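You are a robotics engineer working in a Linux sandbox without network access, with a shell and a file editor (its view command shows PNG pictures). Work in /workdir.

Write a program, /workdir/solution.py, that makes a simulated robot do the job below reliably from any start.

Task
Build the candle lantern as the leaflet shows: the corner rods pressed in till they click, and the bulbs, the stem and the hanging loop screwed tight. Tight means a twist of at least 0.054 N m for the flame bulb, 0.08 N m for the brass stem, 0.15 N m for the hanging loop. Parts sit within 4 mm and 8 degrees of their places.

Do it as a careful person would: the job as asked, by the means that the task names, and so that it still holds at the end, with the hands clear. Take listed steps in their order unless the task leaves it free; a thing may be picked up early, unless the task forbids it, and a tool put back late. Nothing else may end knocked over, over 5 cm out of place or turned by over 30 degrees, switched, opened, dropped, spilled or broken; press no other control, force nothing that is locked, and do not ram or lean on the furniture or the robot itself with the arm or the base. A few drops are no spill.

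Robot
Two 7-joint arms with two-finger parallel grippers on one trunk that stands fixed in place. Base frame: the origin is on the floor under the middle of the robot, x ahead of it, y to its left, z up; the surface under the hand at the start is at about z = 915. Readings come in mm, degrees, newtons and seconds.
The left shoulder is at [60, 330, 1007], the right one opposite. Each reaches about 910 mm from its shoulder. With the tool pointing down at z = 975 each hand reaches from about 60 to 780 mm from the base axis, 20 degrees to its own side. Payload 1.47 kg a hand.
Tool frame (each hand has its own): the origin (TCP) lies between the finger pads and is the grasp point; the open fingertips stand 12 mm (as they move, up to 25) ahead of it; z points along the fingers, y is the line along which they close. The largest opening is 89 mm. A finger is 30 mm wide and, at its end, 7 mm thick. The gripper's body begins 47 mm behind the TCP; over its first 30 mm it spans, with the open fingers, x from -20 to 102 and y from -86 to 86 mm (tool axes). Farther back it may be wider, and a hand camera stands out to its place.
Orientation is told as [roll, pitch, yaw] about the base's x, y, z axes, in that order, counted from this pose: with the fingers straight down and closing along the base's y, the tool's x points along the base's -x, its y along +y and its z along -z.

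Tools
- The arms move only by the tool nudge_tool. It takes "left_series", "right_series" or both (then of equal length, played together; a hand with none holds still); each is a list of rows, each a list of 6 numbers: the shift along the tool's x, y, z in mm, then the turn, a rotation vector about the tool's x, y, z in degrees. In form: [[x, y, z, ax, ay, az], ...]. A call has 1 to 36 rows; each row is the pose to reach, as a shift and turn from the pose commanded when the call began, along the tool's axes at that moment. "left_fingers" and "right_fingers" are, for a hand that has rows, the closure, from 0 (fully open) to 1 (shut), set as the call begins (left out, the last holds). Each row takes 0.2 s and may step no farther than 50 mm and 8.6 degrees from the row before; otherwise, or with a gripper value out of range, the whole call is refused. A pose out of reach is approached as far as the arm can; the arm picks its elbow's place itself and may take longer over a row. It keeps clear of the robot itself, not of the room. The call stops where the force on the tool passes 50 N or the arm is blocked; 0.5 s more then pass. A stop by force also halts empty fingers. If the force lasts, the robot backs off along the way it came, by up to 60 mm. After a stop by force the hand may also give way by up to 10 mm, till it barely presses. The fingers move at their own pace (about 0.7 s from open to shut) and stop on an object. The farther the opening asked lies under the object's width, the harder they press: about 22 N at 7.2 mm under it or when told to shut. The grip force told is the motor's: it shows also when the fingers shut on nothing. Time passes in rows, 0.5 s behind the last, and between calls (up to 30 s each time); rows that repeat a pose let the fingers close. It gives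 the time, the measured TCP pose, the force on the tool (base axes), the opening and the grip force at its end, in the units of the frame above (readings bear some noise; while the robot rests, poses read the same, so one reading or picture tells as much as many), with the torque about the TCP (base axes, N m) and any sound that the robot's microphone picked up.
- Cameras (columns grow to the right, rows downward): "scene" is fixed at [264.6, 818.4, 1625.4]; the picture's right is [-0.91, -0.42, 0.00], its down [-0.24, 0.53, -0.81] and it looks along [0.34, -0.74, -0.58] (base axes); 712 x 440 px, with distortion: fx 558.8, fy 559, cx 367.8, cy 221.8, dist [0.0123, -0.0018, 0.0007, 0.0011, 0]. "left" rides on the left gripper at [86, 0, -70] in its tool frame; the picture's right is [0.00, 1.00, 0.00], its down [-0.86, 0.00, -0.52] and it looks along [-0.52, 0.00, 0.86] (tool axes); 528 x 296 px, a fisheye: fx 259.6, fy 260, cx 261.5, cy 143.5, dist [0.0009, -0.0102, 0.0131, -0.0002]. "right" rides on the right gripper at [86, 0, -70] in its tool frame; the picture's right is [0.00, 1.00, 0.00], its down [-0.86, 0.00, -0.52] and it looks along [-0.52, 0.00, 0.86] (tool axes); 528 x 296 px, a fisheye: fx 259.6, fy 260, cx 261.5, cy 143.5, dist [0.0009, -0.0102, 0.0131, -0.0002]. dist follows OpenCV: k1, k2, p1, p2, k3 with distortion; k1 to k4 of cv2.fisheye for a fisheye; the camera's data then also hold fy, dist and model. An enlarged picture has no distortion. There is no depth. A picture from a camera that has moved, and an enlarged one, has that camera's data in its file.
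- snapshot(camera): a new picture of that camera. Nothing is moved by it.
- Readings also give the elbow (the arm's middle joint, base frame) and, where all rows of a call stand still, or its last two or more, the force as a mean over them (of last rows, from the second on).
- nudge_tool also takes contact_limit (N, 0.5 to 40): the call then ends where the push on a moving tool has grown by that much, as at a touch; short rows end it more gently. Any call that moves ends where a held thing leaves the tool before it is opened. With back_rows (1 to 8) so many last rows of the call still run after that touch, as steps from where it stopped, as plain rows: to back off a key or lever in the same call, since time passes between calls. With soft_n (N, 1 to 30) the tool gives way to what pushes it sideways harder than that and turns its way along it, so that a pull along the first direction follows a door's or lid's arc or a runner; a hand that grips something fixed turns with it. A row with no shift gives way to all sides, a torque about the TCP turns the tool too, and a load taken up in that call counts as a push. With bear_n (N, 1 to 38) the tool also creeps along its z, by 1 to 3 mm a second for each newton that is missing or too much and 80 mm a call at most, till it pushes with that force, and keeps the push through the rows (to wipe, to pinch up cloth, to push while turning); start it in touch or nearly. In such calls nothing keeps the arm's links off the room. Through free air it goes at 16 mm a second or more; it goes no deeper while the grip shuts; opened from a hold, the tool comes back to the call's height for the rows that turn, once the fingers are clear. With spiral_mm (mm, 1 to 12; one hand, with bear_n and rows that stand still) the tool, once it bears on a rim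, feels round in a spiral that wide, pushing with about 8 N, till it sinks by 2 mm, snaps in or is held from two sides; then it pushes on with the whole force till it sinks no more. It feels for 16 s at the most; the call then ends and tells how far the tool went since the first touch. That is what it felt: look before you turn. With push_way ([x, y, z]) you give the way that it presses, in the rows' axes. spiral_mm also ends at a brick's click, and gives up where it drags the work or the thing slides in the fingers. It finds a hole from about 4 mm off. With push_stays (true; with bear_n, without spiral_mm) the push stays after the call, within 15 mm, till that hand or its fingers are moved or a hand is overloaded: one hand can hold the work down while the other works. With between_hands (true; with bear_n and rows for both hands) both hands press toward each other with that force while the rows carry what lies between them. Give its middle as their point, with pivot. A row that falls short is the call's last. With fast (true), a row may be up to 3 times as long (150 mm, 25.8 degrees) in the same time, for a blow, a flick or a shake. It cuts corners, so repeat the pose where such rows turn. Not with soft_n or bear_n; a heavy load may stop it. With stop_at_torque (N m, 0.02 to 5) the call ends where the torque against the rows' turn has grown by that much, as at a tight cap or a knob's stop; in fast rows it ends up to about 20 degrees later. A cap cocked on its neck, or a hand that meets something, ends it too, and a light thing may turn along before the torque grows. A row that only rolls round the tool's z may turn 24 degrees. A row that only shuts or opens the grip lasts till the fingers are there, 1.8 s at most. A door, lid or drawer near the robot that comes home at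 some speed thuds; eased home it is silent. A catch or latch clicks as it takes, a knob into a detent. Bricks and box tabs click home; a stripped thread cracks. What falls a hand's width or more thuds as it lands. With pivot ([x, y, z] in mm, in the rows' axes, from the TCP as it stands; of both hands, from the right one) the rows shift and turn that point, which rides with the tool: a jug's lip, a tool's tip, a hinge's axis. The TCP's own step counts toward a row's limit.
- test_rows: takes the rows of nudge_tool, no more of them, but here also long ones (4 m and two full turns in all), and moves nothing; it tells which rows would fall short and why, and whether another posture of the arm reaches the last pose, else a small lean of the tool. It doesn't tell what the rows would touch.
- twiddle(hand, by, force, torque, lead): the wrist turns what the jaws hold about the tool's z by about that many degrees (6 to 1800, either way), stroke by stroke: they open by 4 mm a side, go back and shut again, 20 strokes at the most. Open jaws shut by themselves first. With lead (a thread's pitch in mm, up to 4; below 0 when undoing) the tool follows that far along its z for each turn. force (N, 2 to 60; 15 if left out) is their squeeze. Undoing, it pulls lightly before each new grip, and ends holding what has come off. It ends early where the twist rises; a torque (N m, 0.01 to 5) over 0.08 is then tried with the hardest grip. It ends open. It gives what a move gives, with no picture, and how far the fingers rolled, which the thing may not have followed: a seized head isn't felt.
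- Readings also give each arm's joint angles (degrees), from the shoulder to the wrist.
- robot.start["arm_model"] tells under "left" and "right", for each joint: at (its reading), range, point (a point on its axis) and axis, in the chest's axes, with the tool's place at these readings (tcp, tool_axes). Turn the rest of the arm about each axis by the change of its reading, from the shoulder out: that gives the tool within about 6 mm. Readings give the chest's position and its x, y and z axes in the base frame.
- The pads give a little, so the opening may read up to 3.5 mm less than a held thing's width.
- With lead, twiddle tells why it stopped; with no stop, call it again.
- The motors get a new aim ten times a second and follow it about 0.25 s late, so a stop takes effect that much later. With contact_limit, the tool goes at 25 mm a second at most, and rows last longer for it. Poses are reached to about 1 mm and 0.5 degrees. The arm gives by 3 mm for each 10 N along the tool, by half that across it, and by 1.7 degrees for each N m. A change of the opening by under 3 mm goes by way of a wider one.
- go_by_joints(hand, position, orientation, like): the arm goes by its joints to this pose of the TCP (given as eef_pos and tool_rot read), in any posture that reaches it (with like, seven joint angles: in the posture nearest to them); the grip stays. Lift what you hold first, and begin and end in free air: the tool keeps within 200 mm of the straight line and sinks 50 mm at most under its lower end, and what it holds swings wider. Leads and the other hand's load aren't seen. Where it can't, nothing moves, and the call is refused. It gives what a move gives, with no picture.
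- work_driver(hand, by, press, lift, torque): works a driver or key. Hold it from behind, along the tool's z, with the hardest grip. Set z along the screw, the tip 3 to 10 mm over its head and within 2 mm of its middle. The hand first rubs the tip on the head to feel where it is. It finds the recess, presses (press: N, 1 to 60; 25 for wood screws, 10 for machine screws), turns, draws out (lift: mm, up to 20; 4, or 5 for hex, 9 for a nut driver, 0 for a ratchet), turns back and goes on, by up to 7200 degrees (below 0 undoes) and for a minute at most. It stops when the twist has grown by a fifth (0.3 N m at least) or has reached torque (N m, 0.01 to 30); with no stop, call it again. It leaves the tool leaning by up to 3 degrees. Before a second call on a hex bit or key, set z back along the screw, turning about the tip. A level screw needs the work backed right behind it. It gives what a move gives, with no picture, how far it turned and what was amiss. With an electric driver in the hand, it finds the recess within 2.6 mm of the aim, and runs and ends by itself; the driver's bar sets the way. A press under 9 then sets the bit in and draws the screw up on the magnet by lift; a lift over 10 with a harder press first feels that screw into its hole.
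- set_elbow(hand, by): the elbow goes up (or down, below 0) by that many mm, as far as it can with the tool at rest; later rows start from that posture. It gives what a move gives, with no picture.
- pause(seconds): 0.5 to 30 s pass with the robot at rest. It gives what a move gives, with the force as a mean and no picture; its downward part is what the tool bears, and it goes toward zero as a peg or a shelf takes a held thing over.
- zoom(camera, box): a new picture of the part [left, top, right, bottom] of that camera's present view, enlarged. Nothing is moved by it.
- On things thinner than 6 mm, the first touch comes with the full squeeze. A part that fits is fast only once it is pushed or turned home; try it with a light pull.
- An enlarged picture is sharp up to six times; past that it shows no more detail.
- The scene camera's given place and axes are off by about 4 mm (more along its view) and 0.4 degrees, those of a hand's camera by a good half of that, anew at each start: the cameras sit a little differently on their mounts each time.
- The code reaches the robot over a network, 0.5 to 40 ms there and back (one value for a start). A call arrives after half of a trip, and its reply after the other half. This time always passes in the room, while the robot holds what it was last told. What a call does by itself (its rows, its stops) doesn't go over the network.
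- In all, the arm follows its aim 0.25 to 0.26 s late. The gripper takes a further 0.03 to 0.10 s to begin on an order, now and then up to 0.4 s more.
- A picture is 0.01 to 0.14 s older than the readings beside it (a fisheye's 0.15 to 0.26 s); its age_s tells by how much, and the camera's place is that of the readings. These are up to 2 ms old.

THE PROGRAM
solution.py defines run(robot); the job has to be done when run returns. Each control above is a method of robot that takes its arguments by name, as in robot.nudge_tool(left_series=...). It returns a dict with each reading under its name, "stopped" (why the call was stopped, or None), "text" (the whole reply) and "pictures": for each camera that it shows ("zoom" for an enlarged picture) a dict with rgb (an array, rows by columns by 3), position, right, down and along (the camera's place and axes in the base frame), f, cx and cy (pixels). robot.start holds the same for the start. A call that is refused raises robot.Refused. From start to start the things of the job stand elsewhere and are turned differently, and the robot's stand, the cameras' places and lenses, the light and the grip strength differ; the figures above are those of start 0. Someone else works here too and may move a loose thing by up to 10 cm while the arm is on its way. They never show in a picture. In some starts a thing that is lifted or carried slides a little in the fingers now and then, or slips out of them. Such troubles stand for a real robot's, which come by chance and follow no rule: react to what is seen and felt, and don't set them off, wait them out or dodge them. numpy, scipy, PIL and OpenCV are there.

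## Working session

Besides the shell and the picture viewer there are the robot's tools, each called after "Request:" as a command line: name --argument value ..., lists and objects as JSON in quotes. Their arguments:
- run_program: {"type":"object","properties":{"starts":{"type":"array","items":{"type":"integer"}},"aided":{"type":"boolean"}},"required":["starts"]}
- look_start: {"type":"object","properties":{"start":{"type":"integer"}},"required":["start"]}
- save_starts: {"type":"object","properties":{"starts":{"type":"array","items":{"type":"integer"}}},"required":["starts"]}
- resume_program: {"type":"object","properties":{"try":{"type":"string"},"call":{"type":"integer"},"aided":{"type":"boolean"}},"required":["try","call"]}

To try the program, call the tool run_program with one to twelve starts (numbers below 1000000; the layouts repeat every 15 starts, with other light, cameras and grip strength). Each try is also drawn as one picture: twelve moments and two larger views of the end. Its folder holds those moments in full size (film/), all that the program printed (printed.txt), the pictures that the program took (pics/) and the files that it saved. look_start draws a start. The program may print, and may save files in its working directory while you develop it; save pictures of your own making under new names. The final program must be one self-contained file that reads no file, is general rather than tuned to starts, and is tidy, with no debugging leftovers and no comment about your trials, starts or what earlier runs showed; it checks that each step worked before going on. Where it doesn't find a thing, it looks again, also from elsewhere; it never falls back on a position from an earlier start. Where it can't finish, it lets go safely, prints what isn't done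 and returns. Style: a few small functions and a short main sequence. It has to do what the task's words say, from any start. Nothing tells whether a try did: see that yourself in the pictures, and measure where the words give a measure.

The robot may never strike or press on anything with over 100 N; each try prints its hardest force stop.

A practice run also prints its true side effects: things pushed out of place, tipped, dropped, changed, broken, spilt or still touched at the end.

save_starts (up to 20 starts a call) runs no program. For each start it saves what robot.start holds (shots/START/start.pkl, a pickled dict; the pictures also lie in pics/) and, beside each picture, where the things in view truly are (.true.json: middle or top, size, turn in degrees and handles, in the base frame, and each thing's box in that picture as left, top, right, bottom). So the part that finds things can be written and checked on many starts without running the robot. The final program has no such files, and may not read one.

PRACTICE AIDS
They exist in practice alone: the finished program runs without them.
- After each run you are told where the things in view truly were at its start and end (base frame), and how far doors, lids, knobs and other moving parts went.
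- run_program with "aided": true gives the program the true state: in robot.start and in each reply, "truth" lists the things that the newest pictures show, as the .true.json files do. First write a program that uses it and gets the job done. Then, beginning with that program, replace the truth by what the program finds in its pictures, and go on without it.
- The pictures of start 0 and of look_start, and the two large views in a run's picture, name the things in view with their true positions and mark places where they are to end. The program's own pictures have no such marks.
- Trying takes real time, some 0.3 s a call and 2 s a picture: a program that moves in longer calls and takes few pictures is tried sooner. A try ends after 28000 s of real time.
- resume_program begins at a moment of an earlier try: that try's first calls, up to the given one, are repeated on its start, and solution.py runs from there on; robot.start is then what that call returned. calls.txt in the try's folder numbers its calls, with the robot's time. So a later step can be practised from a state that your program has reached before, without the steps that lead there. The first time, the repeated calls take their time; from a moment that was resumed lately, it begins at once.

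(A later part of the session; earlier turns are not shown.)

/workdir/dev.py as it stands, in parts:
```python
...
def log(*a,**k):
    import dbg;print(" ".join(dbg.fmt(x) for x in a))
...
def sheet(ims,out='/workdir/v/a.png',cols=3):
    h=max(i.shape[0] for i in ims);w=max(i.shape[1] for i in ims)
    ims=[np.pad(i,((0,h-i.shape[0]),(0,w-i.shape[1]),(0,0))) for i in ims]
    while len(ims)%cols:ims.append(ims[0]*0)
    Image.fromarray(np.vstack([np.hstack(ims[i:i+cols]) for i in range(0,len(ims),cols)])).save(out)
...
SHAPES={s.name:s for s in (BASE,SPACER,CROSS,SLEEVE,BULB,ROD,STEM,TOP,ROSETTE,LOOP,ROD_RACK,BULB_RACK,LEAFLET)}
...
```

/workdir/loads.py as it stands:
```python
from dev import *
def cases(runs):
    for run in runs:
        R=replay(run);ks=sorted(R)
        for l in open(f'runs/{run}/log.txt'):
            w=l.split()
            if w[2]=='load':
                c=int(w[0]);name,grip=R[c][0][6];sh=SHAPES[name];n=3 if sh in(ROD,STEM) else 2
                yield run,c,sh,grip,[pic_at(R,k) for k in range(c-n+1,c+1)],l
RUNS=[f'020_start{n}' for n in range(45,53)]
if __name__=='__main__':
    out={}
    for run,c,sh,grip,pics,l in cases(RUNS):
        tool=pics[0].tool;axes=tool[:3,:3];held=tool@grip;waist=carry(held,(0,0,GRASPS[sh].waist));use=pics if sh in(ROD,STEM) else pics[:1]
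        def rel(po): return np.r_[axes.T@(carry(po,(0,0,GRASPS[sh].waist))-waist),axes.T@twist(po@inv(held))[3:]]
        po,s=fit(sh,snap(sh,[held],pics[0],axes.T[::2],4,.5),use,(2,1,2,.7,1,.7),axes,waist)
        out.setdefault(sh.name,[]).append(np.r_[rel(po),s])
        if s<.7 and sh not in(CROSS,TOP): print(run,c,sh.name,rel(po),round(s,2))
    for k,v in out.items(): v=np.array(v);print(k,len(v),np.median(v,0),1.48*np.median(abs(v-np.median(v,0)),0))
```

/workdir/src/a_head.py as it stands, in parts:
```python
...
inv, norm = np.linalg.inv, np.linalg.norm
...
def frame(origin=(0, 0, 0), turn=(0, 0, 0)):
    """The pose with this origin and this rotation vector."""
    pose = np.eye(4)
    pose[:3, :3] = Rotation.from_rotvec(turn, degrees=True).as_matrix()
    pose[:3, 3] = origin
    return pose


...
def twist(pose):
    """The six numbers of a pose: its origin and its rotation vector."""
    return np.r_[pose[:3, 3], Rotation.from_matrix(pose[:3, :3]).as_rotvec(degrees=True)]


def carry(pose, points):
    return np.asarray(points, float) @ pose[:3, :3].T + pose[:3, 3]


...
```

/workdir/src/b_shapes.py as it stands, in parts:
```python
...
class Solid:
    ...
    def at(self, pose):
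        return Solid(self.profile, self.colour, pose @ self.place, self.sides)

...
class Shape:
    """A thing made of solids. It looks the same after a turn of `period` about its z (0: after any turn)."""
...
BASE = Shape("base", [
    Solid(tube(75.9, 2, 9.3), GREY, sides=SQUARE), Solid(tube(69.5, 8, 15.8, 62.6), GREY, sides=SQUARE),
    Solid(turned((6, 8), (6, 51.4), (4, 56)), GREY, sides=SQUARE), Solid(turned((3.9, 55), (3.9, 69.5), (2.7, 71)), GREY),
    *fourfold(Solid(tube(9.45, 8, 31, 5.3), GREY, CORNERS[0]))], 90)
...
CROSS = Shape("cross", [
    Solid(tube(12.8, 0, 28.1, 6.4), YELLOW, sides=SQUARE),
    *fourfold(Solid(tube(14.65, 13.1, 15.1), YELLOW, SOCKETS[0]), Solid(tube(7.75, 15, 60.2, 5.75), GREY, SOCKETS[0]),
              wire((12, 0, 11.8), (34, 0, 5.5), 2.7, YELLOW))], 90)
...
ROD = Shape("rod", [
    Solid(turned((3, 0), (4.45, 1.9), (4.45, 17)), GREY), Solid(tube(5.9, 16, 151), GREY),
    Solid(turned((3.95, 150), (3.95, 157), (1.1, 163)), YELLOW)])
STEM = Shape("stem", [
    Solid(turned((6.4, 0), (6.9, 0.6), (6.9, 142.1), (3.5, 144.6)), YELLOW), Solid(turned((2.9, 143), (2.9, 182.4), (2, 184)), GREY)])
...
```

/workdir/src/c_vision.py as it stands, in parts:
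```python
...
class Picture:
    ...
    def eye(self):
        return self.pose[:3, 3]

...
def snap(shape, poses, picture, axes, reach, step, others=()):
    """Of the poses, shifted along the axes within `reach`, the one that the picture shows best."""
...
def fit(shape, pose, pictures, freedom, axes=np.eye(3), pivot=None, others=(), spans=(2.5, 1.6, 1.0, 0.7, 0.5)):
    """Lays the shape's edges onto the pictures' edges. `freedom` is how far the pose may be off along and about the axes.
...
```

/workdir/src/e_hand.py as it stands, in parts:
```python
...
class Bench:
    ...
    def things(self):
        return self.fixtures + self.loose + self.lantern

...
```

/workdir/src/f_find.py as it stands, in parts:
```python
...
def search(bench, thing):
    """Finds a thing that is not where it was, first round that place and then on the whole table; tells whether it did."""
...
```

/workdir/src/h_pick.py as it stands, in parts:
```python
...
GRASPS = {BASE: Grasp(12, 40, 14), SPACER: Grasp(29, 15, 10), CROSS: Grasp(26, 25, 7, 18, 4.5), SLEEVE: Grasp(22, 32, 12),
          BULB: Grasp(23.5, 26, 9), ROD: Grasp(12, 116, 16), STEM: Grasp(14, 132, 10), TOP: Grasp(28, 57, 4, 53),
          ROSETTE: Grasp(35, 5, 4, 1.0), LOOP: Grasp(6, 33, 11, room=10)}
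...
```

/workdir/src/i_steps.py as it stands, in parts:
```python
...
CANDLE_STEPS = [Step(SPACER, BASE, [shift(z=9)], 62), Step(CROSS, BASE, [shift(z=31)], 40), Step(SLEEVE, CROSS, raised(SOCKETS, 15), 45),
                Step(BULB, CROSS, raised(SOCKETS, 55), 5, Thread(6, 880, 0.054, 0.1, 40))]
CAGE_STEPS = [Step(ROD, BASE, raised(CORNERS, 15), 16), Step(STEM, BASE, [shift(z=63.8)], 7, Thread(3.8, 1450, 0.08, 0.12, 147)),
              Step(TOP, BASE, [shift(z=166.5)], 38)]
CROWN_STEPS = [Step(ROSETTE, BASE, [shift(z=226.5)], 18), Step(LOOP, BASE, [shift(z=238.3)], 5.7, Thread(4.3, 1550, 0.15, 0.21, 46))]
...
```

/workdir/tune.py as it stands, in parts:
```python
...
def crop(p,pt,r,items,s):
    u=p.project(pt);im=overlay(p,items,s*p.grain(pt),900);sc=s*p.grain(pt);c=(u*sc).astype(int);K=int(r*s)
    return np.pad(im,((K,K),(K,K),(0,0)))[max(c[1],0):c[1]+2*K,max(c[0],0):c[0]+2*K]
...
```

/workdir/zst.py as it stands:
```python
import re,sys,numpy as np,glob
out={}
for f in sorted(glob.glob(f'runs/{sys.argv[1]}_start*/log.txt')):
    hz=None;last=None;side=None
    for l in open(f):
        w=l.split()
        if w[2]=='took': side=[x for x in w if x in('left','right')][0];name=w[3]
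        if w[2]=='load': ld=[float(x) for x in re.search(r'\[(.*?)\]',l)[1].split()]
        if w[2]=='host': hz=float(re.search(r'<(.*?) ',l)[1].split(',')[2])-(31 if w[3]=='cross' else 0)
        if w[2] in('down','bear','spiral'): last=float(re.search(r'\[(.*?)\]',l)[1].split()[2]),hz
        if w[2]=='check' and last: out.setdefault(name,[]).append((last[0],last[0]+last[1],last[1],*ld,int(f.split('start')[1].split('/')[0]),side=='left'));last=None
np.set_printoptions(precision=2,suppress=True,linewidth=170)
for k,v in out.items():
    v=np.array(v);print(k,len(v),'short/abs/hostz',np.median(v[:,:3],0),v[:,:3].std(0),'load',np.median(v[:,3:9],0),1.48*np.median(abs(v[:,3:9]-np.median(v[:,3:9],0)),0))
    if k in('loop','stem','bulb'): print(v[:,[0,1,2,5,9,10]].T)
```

```bash
cd /workdir && cat tune.py; cat js.py; python3 zst.py 024
```

```text
from loads import *
from scipy.optimize import minimize
def score(sh,po,pics,others=()):
    t=[]
    for p in pics:
        P,n,m,st=match(sh,po,p,.8,others)
        if len(P): t.append(softstep(st-2,3)*np.exp(-(m*p.grain(P.mean(0))/.3)**2))
    return np.concatenate(t).mean()
def tune(make,v,C,rounds=3,step=.6,log=True):
    # C: list of dict(pose,pics,freedom,axes,others)
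    def ev(v,keep=False):
        sh=make(*v);s=[]
        for c in C:
            po,_=fit(sh,c['pose'],c['pics'],c['freedom'],c['axes'],others=c.get('others',()),spans=(1.0,.6))
            s.append(score(sh,po,c['pics'],c.get('others',())))
            if keep:c['pose']=po
        return np.mean(s)
    v=np.array(v,float);ev(v,True);best=ev(v,True);print(v,best)
    for r in range(rounds):
        for i in range(len(v)):
            e=np.eye(len(v))[i]*step;a,b=ev(v-e),ev(v+e)
            d=np.clip((b-a)/(2*(2*best-a-b)),-1.5,1.5) if 2*best>a+b else np.sign(b-a)
            s=ev(v+d*e)
            if s>best: v=v+d*e;best=ev(v,True)
        print(v,round(best,3),flush=True);step*=.6
    return v
def held_cases(shape,sh,freedom,skip=()):
    C=[]
    for run,c,s,grip,pics,l in cases(RUNS):
        if s is not shape or (run[-2:],c) in skip: continue
        tool=pics[0].tool;axes=tool[:3,:3];held=tool@grip;use=pics[::2] if s in(ROD,STEM) else pics[:1]
        waist=carry(held,(0,0,GRASPS[s].waist))
        H=[fit(sh,snap(sh,[moved(shift(*(k*held[:3,2]))@held,np.r_[0,0,0,a*axes[:,1]],waist) for a in(-1,0,1)],use[0],axes.T[::2],4,.5),use,freedom,axes,waist) for k in(0,-6,-12)]
        po,share=max(H,key=lambda h:h[1]);C.append(dict(pose=po,pics=use,freedom=freedom,axes=axes,tag=(run[-2:],c),held=held,share=share))
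    return C
def crop(p,pt,r,items,s):
    u=p.project(pt);im=overlay(p,items,s*p.grain(pt),900);sc=s*p.grain(pt);c=(u*sc).astype(int);K=int(r*s)
    return np.pad(im,((K,K),(K,K),(0,0)))[max(c[1],0):c[1]+2*K,max(c[0],0):c[0]+2*K]
def logged(kind,name):
    for run in RUNS:
        R=None
        for l in open(f'runs/{run}/log.txt'):
            m=re.match(r'(\d+) \d+s '+kind+' '+name+r' <([-\d.]+),([-\d.]+),([-\d.]+) y([-\d.]+) l([\d.]+)>',l)
            if m:
                R=R or replay(run);c=int(m[1]);x,y,z,yaw,ln=map(float,m.groups()[1:])
                yield run,c,R,frame((x,y,915+z),(0,0,yaw)),ln
def table_cases(shape,sh):
    C=[]
    for run,c,R,po,ln in logged('locate',shape.name):
        p=pic_at(R,c);others=[(SHAPES[n],q) for n,q in p.z[7] if n in SHAPES and 15<norm(q[:3,3]-po[:3,3])<200]
        if ln>30: po=po@spin(y=ln);fr=(3,3,2,1,1,2)
        else: po[2,3]=915;fr=(3,3,.1,0,0,3)
        po,s=fit(sh,pin_down(sh,po,p,6,others)[0],[p],fr,others=others)
        if s>.55:C.append(dict(pose=po,pics=[p],freedom=fr,axes=np.eye(3),others=others,tag=(run[-2:],c),share=s))
    return C
def pinned(shape,sh,roll=.5,least=.7):
    C=[c for c in held_cases(shape,sh,(3,.3,3,roll,.1,.3)) if c['share']>least]
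    for c in C:
        a=(c['axes'].T@twist(c['pose']@inv(c['held']))[3:])[1];c['pose']=moved(c['pose'],np.r_[0,0,0,-a*c['axes'][:,1]],carry(c['pose'],(0,0,GRASPS[shape].waist)));c['freedom']=(3,.3,3,roll,.02,.3)
    return C
def swings(sh,C): print('swing',np.array([(c['axes'].T@twist(fit(sh,c['pose'],c['pics'],(3,.3,3,2,3,.3),c['axes'])[0]@inv(c['held']))[3:])[1] for c in C]))
import sys,cv2,numpy as np
run=sys.argv[1];size=int(sys.argv[2]);cols=int(sys.argv[3])
ims=[cv2.imread(f if '/' in f else f'runs/{run}/o{f}.jpg') for f in sys.argv[4:]]
ims=[cv2.resize(i,None,fx=size/max(i.shape),fy=size/max(i.shape)) for i in ims]
ims=[np.pad(i,((0,size-i.shape[0]),(0,size-i.shape[1]),(0,0))) for i in ims]
while len(ims)%cols: ims.append(ims[0]*0)
cv2.imwrite('v/a.png',np.vstack([np.hstack(ims[i:i+cols]) for i in range(0,len(ims),cols)]))
spacer 7 short/abs/hostz [ 0.13 -0.4  -0.7 ] [0.46 0.2  0.34] load [-0.3   0.02  0.72 -0.09 -0.12  0.  ] [0.4  0.04 0.8  0.09 0.1  0.01]
cross 7 short/abs/hostz [ 0.22 -0.29 -0.6 ] [0.35 0.14 0.28] load [ 0.23  0.02 -0.27 -0.05  0.1  -0.01] [0.37 0.04 0.8  0.09 0.12 0.07]
sleeve 28 short/abs/hostz [ 0.28 -0.11 -0.4 ] [0.75 0.7  0.5 ] load [ 0.1  -0.01  0.12 -0.08  0.09  0.  ] [0.31 0.07 0.42 0.18 0.13 0.01]
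bulb 28 short/abs/hostz [-0.44 -0.74 -0.4 ] [0.9  0.5  0.74] load [-1.2   0.01  0.99 -0.54  0.15  0.  ] [0.56 0.07 0.54 1.02 0.24 0.01]
[[-0.66 -2.58  0.24 -0.99 -1.35 -0.68  0.66  0.12  0.04 -1.29  1.31 -0.08  0.84  1.15  1.25 -1.45 -0.7  -0.61 -0.79 -0.36 -0.43 -0.09 -0.73 -0.45  0.06  0.42 -1.68
  -0.65]
 [-0.46 -2.28 -0.46 -1.09 -0.55 -0.68 -0.84 -0.28 -0.56 -1.69  0.41 -0.98 -0.86 -0.55 -0.65 -0.75 -1.1  -1.01 -0.59  0.34 -0.73 -0.99 -1.03 -0.85 -0.74 -0.48 -0.78
  -0.65]
 [ 0.2   0.3  -0.7  -0.1   0.8   0.   -1.5  -0.4  -0.6  -0.4  -0.9  -0.9  -1.7  -1.7  -1.9   0.7  -0.4  -0.4   0.2   0.7  -0.3  -0.9  -0.3  -0.4  -0.8  -0.9   0.9
   0.  ]
 [ 0.99  1.18  1.51  2.27  0.74  2.01  1.33  1.55  1.3   0.99  0.82  0.5   1.22  1.08 -0.45  0.6   0.43  1.93  0.92  0.4   0.52  1.31  1.   -0.83  1.96  0.68  1.84
   0.86]
 [54.   54.   54.   54.   55.   55.   55.   55.   56.   56.   56.   56.   57.   57.   57.   57.   58.   58.   58.   58.   59.   59.   59.   59.   60.   60.   60.
  60.  ]
 [ 0.    0.    0.    1.    1.    1.    0.    0.    1.    1.    1.    1.    0.    0.    0.    0.    1.    0.    0.    0.    0.    0.    0.    0.    1.    1.    0.
   1.  ]]
rod 28 short/abs/hostz [ 0.1  -0.71 -0.65] [1.21 0.85 1.01] load [-0.66  0.01  0.29 -0.03  0.24  0.  ] [1.   0.05 0.31 0.12 0.49 0.01]
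stem 7 short/abs/hostz [ 1.13 -0.12 -0.6 ] [0.65 0.9  1.02] load [ 1.03  0.01  0.11  0.    0.39 -0.04] [0.37 0.03 0.52 0.07 0.5  0.07]
[[ 1.83  1.13  1.31  0.28 -0.21  1.35  0.6 ]
 [-0.67  0.63  0.81 -0.12 -1.41 -1.75  0.  ]
 [-2.5  -0.5  -0.5  -0.4  -1.2  -3.1  -0.6 ]
 [ 0.46 -0.82 -0.12  0.07  1.42  1.02  0.11]
 [54.   55.   56.   57.   58.   59.   60.  ]
 [ 0.    0.    0.    0.    0.    0.    0.  ]]
top 7 short/abs/hostz [ 0.17 -1.   -1.3 ] [0.97 0.16 0.96] load [-0.42 -0.01 -0.04 -0.02  0.6  -0.04] [0.24 0.03 0.4  0.19 0.28 0.01]
rosette 7 short/abs/hostz [ 0.69 -0.49 -1.1 ] [0.4  0.42 0.41] load [ 0.11  0.02 -0.28  0.18  0.84  0.  ] [0.33 0.04 0.78 0.13 0.37 0.01]
loop 7 short/abs/hostz [ 0.17 -1.57 -1.3 ] [1.33 1.12 0.67] load [-1.05 -0.06  1.29 -0.12  0.29  0.3 ] [0.74 0.07 1.08 0.07 0.36 0.27]
[[ 0.3  -2.34 -0.92  0.69  2.32  0.17  0.13]
 [-1.7  -2.14 -2.22 -1.01  1.32 -1.03 -1.57]
 [-2.    0.2  -1.3  -1.7  -1.   -1.2  -1.7 ]
 [ 1.29  0.83  2.02  0.46  2.92  4.36  0.83]
 [54.   55.   56.   57.   58.   59.   60.  ]
 [ 0.    1.    1.    1.    1.    1.    1.  ]]
```

```bash
cd /workdir && cat > local.py <<'E'
from loads import *
import loads
RUNS=[f'024_start{n}' for n in range(54,61)]
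names=sys.argv[1:]
STEP={s.shape:s for s in CANDLE_STEPS+CAGE_STEPS+CROWN_STEPS}
ims=[]
for run,c,sh,grip,pics,l in cases(RUNS):
    if sh.name not in names: continue
    tool=pics[0].tool;axes=tool[:3,:3];held=tool@grip;waist=carry(held,(0,0,GRASPS[sh].waist));use=pics if sh in(ROD,STEM) else pics[:1]
    rel=lambda po: np.r_[axes.T@(carry(po,(0,0,GRASPS[sh].waist))-waist),axes.T@twist(po@inv(held))[3:]]
    p0=snap(sh,[held],pics[0],axes.T[::2],4,1)
    a,sa=fit(sh,p0,use,(2,.3,2,.7,1,.5),axes,waist)
    b,sb=fit(sh,snap(sh,[held],pics[0],axes.T[:1],3,.5),use,(2,.3,.3,.7,1,.5),axes,waist)
    # host as logged
    hl=[x for x in open(f'runs/{run}/log.txt') if x.startswith(f'{c} ') and ' host ' in x][0]
    x,y,z,yaw=map(float,re.search(r'<([-\d.]+),([-\d.]+),([-\d.]+) y([-\d.]+)',hl).groups())
    st=STEP[sh];things=[(SHAPES[n],q) for n,q in pics[1].z[7] if n in SHAPES]
    k=[i for i,(s,q) in enumerate(things) if s is BASE][0];lant=things[k:]
    old=[q for s,q in lant if s is st.host][0];new=frame((x,y,915+(31 if st.host is CROSS else 0)),(0,0,yaw))
    lant=[(s,new@inv(old)@q) for s,q in lant]
    seat=min((new@s for s in st.seats),key=lambda s:norm(s[:2,3]-held[:2,3]));pt=carry(seat,(0,0,st.entry))
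    solids=[so.at(q) for s,q in lant for so in s.solids]
    near=Shape('seat',[so for so in solids if norm(so.edges[:,0]-pt,axis=1).min()<25])
    others=lant+[(sh,b)]
    P=snap(near,[np.eye(4)],pics[1],np.eye(3)[:2],3,.5,others)
    P,s=fit(near,P,[pics[1]],(2,2,.3,0,0,0),others=others,spans=(1.6,1,.7,.5))
    print(run[-2:],c,sh.name,'free',rel(a)[[0,2,4]],round(sa,2),'tight',rel(b)[[0,2,4]],round(sb,2),'| local(tool)',axes.T@P[:3,3],round(s,2),'hz',z)
    if len(ims)<8:
        from tune import crop
        ims.append(crop(pics[1],pt+(0,0,10),45,[(near,P),(sh,b)],4))
sheet(ims,cols=4)
E
python3 local.py loop
```

```text
54 594 loop free [ 0.17 -0.07 -0.44] 0.78 tight [ 0.04  0.07 -0.37] 0.79 | local(tool) [-0.45 -0.68  0.02] 0.76 hz -2.0
55 461 loop free [-0.84  0.48  0.57] 0.89 tight [-0.4   0.01  0.26] 0.91 | local(tool) [ 1.    0.15 -0.1 ] 0.62 hz 0.2
56 458 loop free [-2.8   3.78  0.38] 0.91 tight [-0.1   0.13 -0.4 ] 0.85 | local(tool) [ 1.27  0.73 -0.02] 0.77 hz -1.3
57 493 loop free [-0.88  0.54  0.02] 0.81 tight [-0.37  0.07 -0.39] 0.82 | local(tool) [ 1.83 -1.48  0.01] 0.62 hz -1.7
58 491 loop free [-2.08  3.44  0.38] 0.9 tight [0.3  0.02 0.04] 0.95 | local(tool) [ 0.91 -1.39 -0.02] 0.73 hz -1.0
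59 449 loop free [-0.65  4.47  0.12] 0.87 tight [ 2.45  0.17 -0.94] 0.77 | local(tool) [ 0.05 -0.97 -0.03] 0.73 hz -1.2
60 507 loop free [-1.62  3.5   0.01] 0.79 tight [ 0.83  0.08 -0.52] 0.85 | local(tool) [ 1.81 -0.42  0.  ] 0.74 hz -1.7
```

View /workdir/v/a.png

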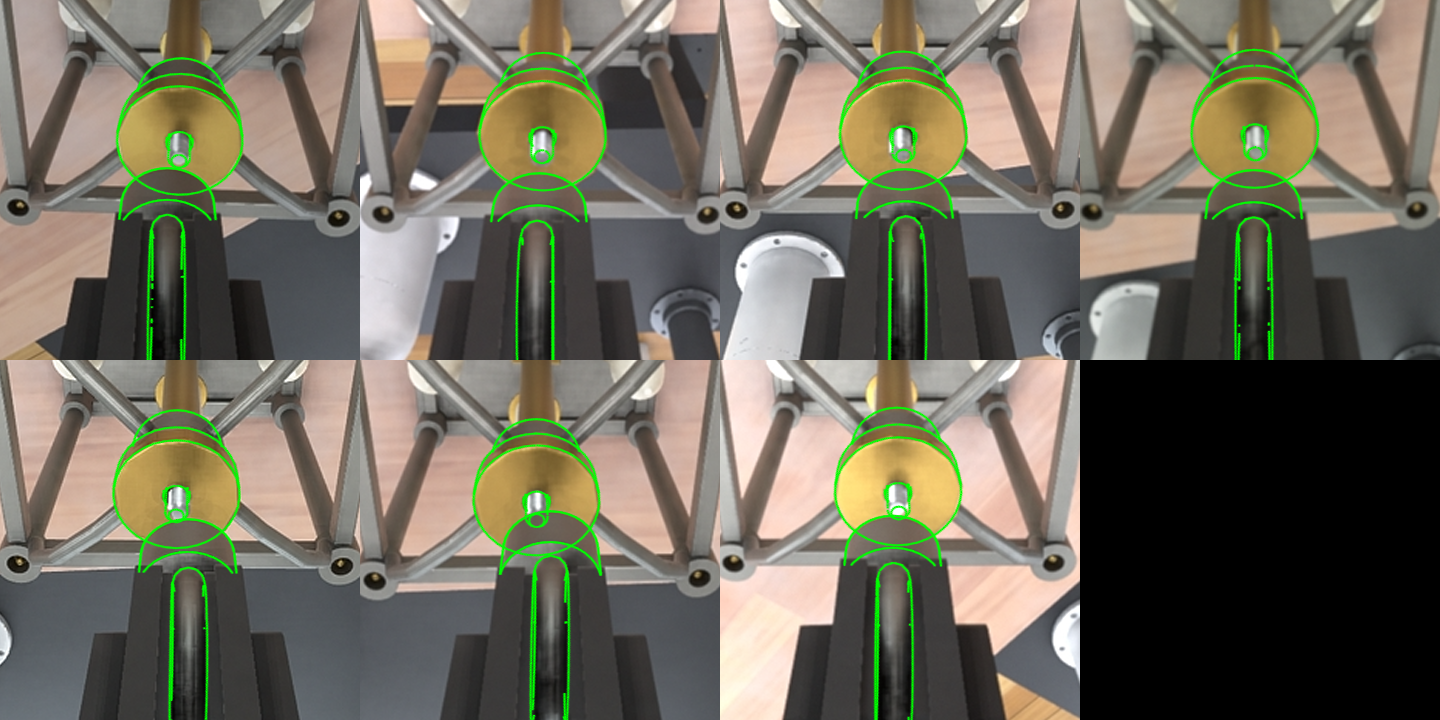

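```bash
cd /workdir && python3 local.py bulb | cut -c1-170; cp v/a.png v/b.png; python3 local.py stem rosette| cut -c1-170; python3 -c "
import cv2,numpy as np
a=cv2.imread('v/a.png');b=cv2.imread('v/b.png');cv2.imwrite('v/a.png',np.vstack([b[:360],a[:360]]))"
```

```text
54 214 bulb free [-1.76  1.04  0.16] 0.97 tight [-1.09  0.38 -0.63] 0.95 | local(tool) [-0.37 -0.14 -0.14] 0.87 hz 31.2
54 236 bulb free [-0.68  1.14  0.44] 0.96 tight [ 0.14  0.37 -0.42] 0.95 | local(tool) [-1.17  0.09 -0.1 ] 0.81 hz 31.3
54 263 bulb free [-2.75  1.47  0.55] 0.98 tight [-1.78  0.53 -0.56] 0.97 | local(tool) [ 0.29 -0.25 -0.09] 0.86 hz 30.3
54 293 bulb free [-1.78  2.2   0.71] 0.9 tight [-0.05  0.47 -0.53] 0.78 | local(tool) [ 0.08  0.55 -0.1 ] 0.69 hz 30.9
55 210 bulb free [-0.65  0.66 -0.09] 0.93 tight [-0.24  0.24 -0.56] 0.93 | local(tool) [-0.34  0.62 -0.09] 0.8 hz 31.8
55 234 bulb free [-1.03  1.86  0.02] 0.97 tight [ 0.26  0.56 -1.4 ] 0.95 | local(tool) [-0.28 -0.05 -0.13] 0.84 hz 31.0
55 259 bulb free [-1.36  1.36  0.41] 0.94 tight [-0.34  0.34 -0.65] 0.89 | local(tool) [1.01 0.31 0.08] 0.86 hz 29.5
55 284 bulb free [-1.35  1.45  0.35] 0.9 tight [-0.2   0.31 -0.29] 0.88 | local(tool) [0.21 0.1  0.07] 0.66 hz 30.6
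56 193 bulb free [-1.41  1.32  0.1 ] 0.93 tight [-0.42  0.36 -1.06] 0.88 | local(tool) [ 0.1   0.28 -0.04] 0.8 hz 30.4
56 219 bulb free [-0.62  1.07 -0.13] 0.95 tight [ 0.13  0.34 -0.87] 0.94 | local(tool) [-0.52 -0.11 -0.13] 0.83 hz 30.6
56 246 bulb free [-1.27  0.86  0.17] 0.95 tight [-0.69  0.29 -0.46] 0.91 | local(tool) [0.5  0.09 0.02] 0.86 hz 30.1
56 271 bulb free [-1.57  0.46  0.22] 0.97 tight [-1.28  0.18 -0.11] 0.96 | local(tool) [ 0.03 -0.53 -0.02] 0.87 hz 30.1
57 181 bulb free [-0.76  1.28 -0.01] 0.98 tight [ 0.08  0.45 -0.96] 0.93 | local(tool) [0.79 0.04 0.13] 0.89 hz 29.3
57 209 bulb free [-1.11  1.03  0.19] 0.96 tight [-0.44  0.38 -0.51] 0.96 | local(tool) [0.78 0.25 0.12] 0.75 hz 29.3
57 233 bulb free [-1.32  0.98 -0.01] 0.94 tight [-0.6   0.28 -0.78] 0.9 | local(tool) [ 2.29 -0.05  0.25] 0.76 hz 26.8
57 277 bulb free [ 0.47 -0.47  0.14] 0.96 tight [ 0.13 -0.14  0.52] 0.98 | local(tool) [ 0.85 -0.15  0.12] 0.89 hz 29.1
57 303 bulb free [-0.89  0.65  0.19] 0.98 tight [-0.42  0.2  -0.21] 0.97 | local(tool) [-0.76  0.08 -0.25] 0.7 hz 31.7
58 212 bulb free [-1.12  0.47  0.01] 0.96 tight [-0.79  0.14 -0.4 ] 0.96 | local(tool) [-0.09  0.47 -0.11] 0.85 hz 30.6
58 239 bulb free [-0.82  1.81  0.  ] 0.97 tight [ 0.29  0.59 -1.35] 0.91 | local(tool) [-0.05  0.15 -0.14] 0.79 hz 30.6
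58 271 bulb free [-1.66  0.94  0.3 ] 0.98 tight [-1.09  0.36 -0.31] 0.96 | local(tool) [-0.43 -0.23 -0.14] 0.82 hz 31.2
58 297 bulb free [-1.24  0.78 -0.29] 0.78 tight [-0.71  0.08  0.17] 0.93 | local(tool) [-0.34 -0.54 -0.2 ] 0.81 hz 31.7
59 176 bulb free [-1.45  0.55  0.24] 0.97 tight [-1.12  0.23 -0.12] 0.98 | local(tool) [0.25 0.06 0.05] 0.81 hz 30.7
59 207 bulb free [-1.63  1.35  0.05] 0.95 tight [-0.69  0.46 -1.01] 0.95 | local(tool) [-0.02  0.09 -0.04] 0.74 hz 30.1
59 231 bulb free [-1.21  1.    0.08] 0.97 tight [-0.54  0.35 -0.69] 0.95 | local(tool) [ 0.04 -0.27 -0.01] 0.88 hz 30.7
59 255 bulb free [-1.27 -0.96  0.17] 0.96 tight [-1.94 -0.33  0.8 ] 0.95 | local(tool) [ 0.38 -0.32 -0.12] 0.84 hz 30.6
60 198 bulb free [-0.4   1.95 -0.72] 0.88 tight [0.92 0.59 0.01] 0.77 | local(tool) [ 0.56 -0.53 -0.28] 0.77 hz 30.2
60 234 bulb free [-0.71  0.73 -0.12] 0.91 tight [-0.21  0.24 -0.71] 0.92 | local(tool) [ 0.31  0.32 -0.01] 0.83 hz 30.1
60 260 bulb free [-1.53  1.89  0.42] 0.96 tight [-0.21  0.59 -0.94] 0.93 | local(tool) [-0.41  0.11 -0.22] 0.84 hz 31.9
60 289 bulb free [-0.67  0.91 -0.18] 0.91 tight [-0.07  0.32 -0.88] 0.91 | local(tool) [ 0.2 -0.3 -0.1] 0.89 hz 31.0
54 528 stem free [-1.2   0.46 -0.29] 0.91 tight [-0.93  0.22 -0.48] 0.91 | local(tool) [ 1.4  -0.17 -1.56] 0.69 hz -2.5
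54 576 rosette free [-0.81  0.64 -0.54] 0.9 tight [-0.28  0.13 -0.23] 0.92 | local(tool) [ 0.65 -0.23  0.13] 0.62 hz -1.4
55 397 stem free [0.   0.58 0.24] 0.84 tight [ 0.56 -0.04  0.09] 0.84 | local(tool) [ 0.43  0.08 -0.  ] 0.86 hz -0.5
55 444 rosette free [ 0.31 -0.26  1.02] 0.88 tight [ 0.13 -0.08  0.89] 0.88 | local(tool) [1.19 0.55 0.11] 0.69 hz -1.2
56 390 stem free [ 1.15 -0.1   0.4 ] 0.89 tight [ 1.09 -0.05  0.42] 0.88 | local(tool) [ 0.11  0.04 -0.  ] 0.78 hz -0.5
56 438 rosette free [ 0.38 -0.26  0.48] 0.84 tight [ 0.25 -0.12  0.38] 0.85 | local(tool) [1.37 0.04 0.11] 0.68 hz -1.1
57 426 stem free [1.08 0.09 0.  ] 0.9 tight [ 1.16  0.04 -0.02] 0.9 | local(tool) [0.35 0.32 0.01] 0.78 hz -0.4
57 474 rosette free [-0.16  0.43  0.72] 0.86 tight [0.11 0.11 0.88] 0.85 | local(tool) [ 0.52 -0.82  0.12] 0.65 hz -1.1
58 422 stem free [-1.46  1.55  0.61] 0.9 tight [-0.16  0.4   0.2 ] 0.89 | local(tool) [ 0.83 -0.23  0.01] 0.79 hz -1.2
58 474 rosette free [-0.01 -1.04  1.01] 0.89 tight [-0.72 -0.28  0.49] 0.86 | local(tool) [ 0.09 -0.02  0.04] 0.79 hz -0.4
59 376 stem free [0.32 1.05 0.75] 0.89 tight [1.33 0.45 0.38] 0.91 | local(tool) [1.41 0.35 0.06] 0.75 hz -3.1
59 429 rosette free [-0.14 -0.24  0.49] 0.9 tight [-0.25 -0.12  0.4 ] 0.89 | local(tool) [ 0.23 -0.95  0.08] 0.66 hz -0.6
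60 443 stem free [1.02 0.11 0.52] 0.85 tight [1.06 0.08 0.51] 0.85 | local(tool) [0.1  0.2  0.05] 0.79 hz -0.6
60 488 rosette free [ 0.17 -0.82  0.83] 0.91 tight [-0.3  -0.23  0.74] 0.9 | local(tool) [ 2.47 -0.59  0.06] 0.67 hz -1.7
```

View /workdir/v/a.png

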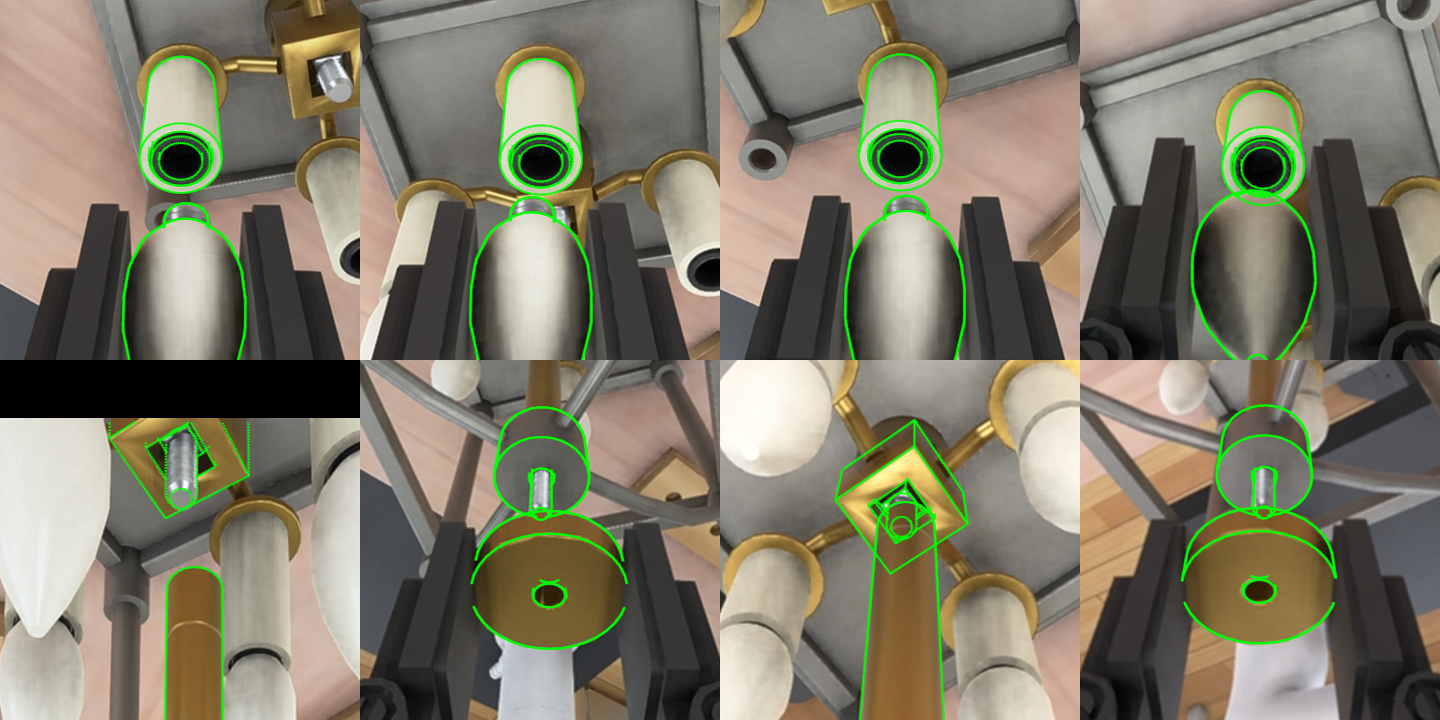

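```bash
cd /workdir && awk '$1>=380 && $1<=545' runs/024_start54/log.txt | cut -c1-210
```

```text
380 777s check rod [-0.43 -1.71 -1.78 -0.14 0.08 0.01] 0.9
380 777s room rod 27.3 256.7
380 777s plan rod 27.3 right 15 6 <687.8,-165.1,7.5 y-11.0 l0.0>
382 780s locate rod <688.7,-166.1,7.6 y-11.7 l0.1> 0.82 [0.9 -1.04]
387 786s  at grasp -0.2 [0.1 0.1 0.8]
388 788s took rod right 6 o 12 g 25.2 [-15.1 -0.71 124]
393 793s  slid? 0.71 0.9 [-1.69 -0.05 6.26 -0.59 1.6 -0]
393 793s load rod [-4.12 0.05 24.1 -0.46 2.27 -0.01] 0.9
393 793s host base <481.4,-23.3,0.1 y-37.5 l0.3> 0.79 [0.51 0.19 1.08 -0.08 -0.05 0.18]
395 796s  down [-0.2 0.38 12.9] [0.2 0.6 0.3]
396 798s  bear [1.8 1.75 12.8] [1.4 0 11.7]
397 815s    ! nudge_tool the right tool went since the first touch: [-0.5, -0.3, -1.3]
397 815s  spiral [0.29 0.61 11.5] [0 -1 7.1]
398 817s  bear [0.95 1.55 11.5] [1.1 0.1 12.2]
399 818s  peck 1.7 0
405 823s  down [0.16 -0.29 11.3] [0.1 -0.5 0.4]
406 825s  bear [1.89 1.77 11.1] [0.5 0.3 12]
407 826s  peck -1.7 0
409 829s  down [-0.8 0.31 11.3] [0.2 0 -0.2]
410 831s  bear [1.84 2.23 11.1] [1.7 -0.8 12.7]
411 832s  peck 0.85 1.47
413 834s  down [-0.29 0.47 11.1] [-0.4 0.4 0.8]
414 836s  bear [1.94 2.4 10.5] [0 0.3 10.4]
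415 837s  peck -0.85 -1.47
417 839s  down [0.25 0.32 -3.28] [-0.5 0 -0.9]
425 846s  slid? 0.61 0.86 [2.03 0.31 -0.16 -0.66 -1.29 -0.01]
425 846s load rod [1.04 -0.05 -3.92 -0.01 -9.55 0.01] 0.86
425 846s host base <481.1,-23.1,-1.0 y-37.6 l0.2> 0.79 [-0.33 -0.08 -1.14 0.02 0.07 -0.04]
428 851s  down [0.34 0.05 0.39] [-0.4 0.2 0.6]
431 854s check rod [-0.36 -0.2 0.77 -0.01 0.1 -0.27] 0.85
431 854s room stem 31.6 383.4
431 854s plan stem 31.6 right 60 0 <649.7,-361.4,7.5 y-11.0 l0.0>
433 858s locate stem <650.2,-362.6,7.4 y-7.7 l0.4> 0.8 [0.57 -1.15]
436 862s  at grasp -0.6 [0.1 -0.6 -0.5]
439 865s took stem right 0 o 13.9 g 26.5 [0.2 0.16 146.4]
441 870s TROUBLE the stem slipped out of the fingers
442 871s room stem 31.8 384.2
442 871s plan stem 31.8 right 0 0 <650.2,-362.6,7.4 y-7.7 l0.4>
444 874s locate stem <655.3,-362.5,7.5 y-6.1 l0.7> 0.13 [5.02 0.12]
444 874s TROUBLE the stem is not where it was
452 888s small [[stem 0.8 647 -466 90] [stem 0.79 724 -467 90] [stem 0.79 686 -466 90] [stem 0.75 702 -463 90]]
457 906s inspect stem <725.1,-457.0,10.6 y0.5 l90.2> 0.39
462 915s inspect stem <637.1,-456.6,11.3 y2.0 l89.8> 0.37
466 924s inspect stem <782.8,-458.0,9.1 y153.8 l90.0> 0.37
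471 934s inspect stem <603.6,-457.4,12.2 y179.2 l91.2> 0.32
511 990s small [[stem 1.15 535 -131 90] [stem 0.92 277 575 90] [stem 0.88 276 523 90] [stem 0.84 730 -448 0] [stem 0.73 745 -447 0]]
516 1026s inspect stem <473.3,-56.7,21.7 y133.8 l93.6> 0.57
516 1026s room stem 22 118.3
516 1026s plan stem 22 right -179.6 -50 <473.3,-56.7,21.7 y133.8 l93.6>
519 1034s locate stem <478.2,-55.5,24.5 y129.6 l95.4> 0.63 [4.83 1.15]
521 1038s  at grasp -0.8 [-0.5 0.3 0.6]
523 1040s took stem right -50 o 14.3 g 22.4 [88.8 0.85 104.5]
528 1046s load stem [-1.2 0.03 0.46 0.03 -0.29 0.01] 0.91
528 1046s host base <479.0,-22.4,-2.5 y-37.5 l0.1> 0.76 [-2.1 -0.69 -1.49 -0.09 0.29 0.08]
531 1050s  down [1.05 -1.81 1.86] [0.9 -1.8 -0.7]
532 1052s  bear [1.38 -2.59 1.83] [2 -1.5 5.3]
535 1054s check stem [0.45 0.52 0.7 1.19 1.95 0.09] 0.84
537 1058s host base <481.4,-24.0,-2.4 y-37.8 l0.1> 0.67 [2.87 0.15 0.15 -0.11 -0.11 -0.32]
542 1123s    ! twiddle fingers rolled: 1050.0 | strokes: 7
543 1165s    ! twiddle fingers rolled: 389.0 | strokes: 5 | stopped: the twist at the wrist rose to the torque asked for
543 1165s tight stem True [1439]
544 1166s room top frame 28.9 291.1
544 1166s plan top frame 28.9 left 0 6 <450.9,265.4,0.0 y29.5 l0.0>
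```

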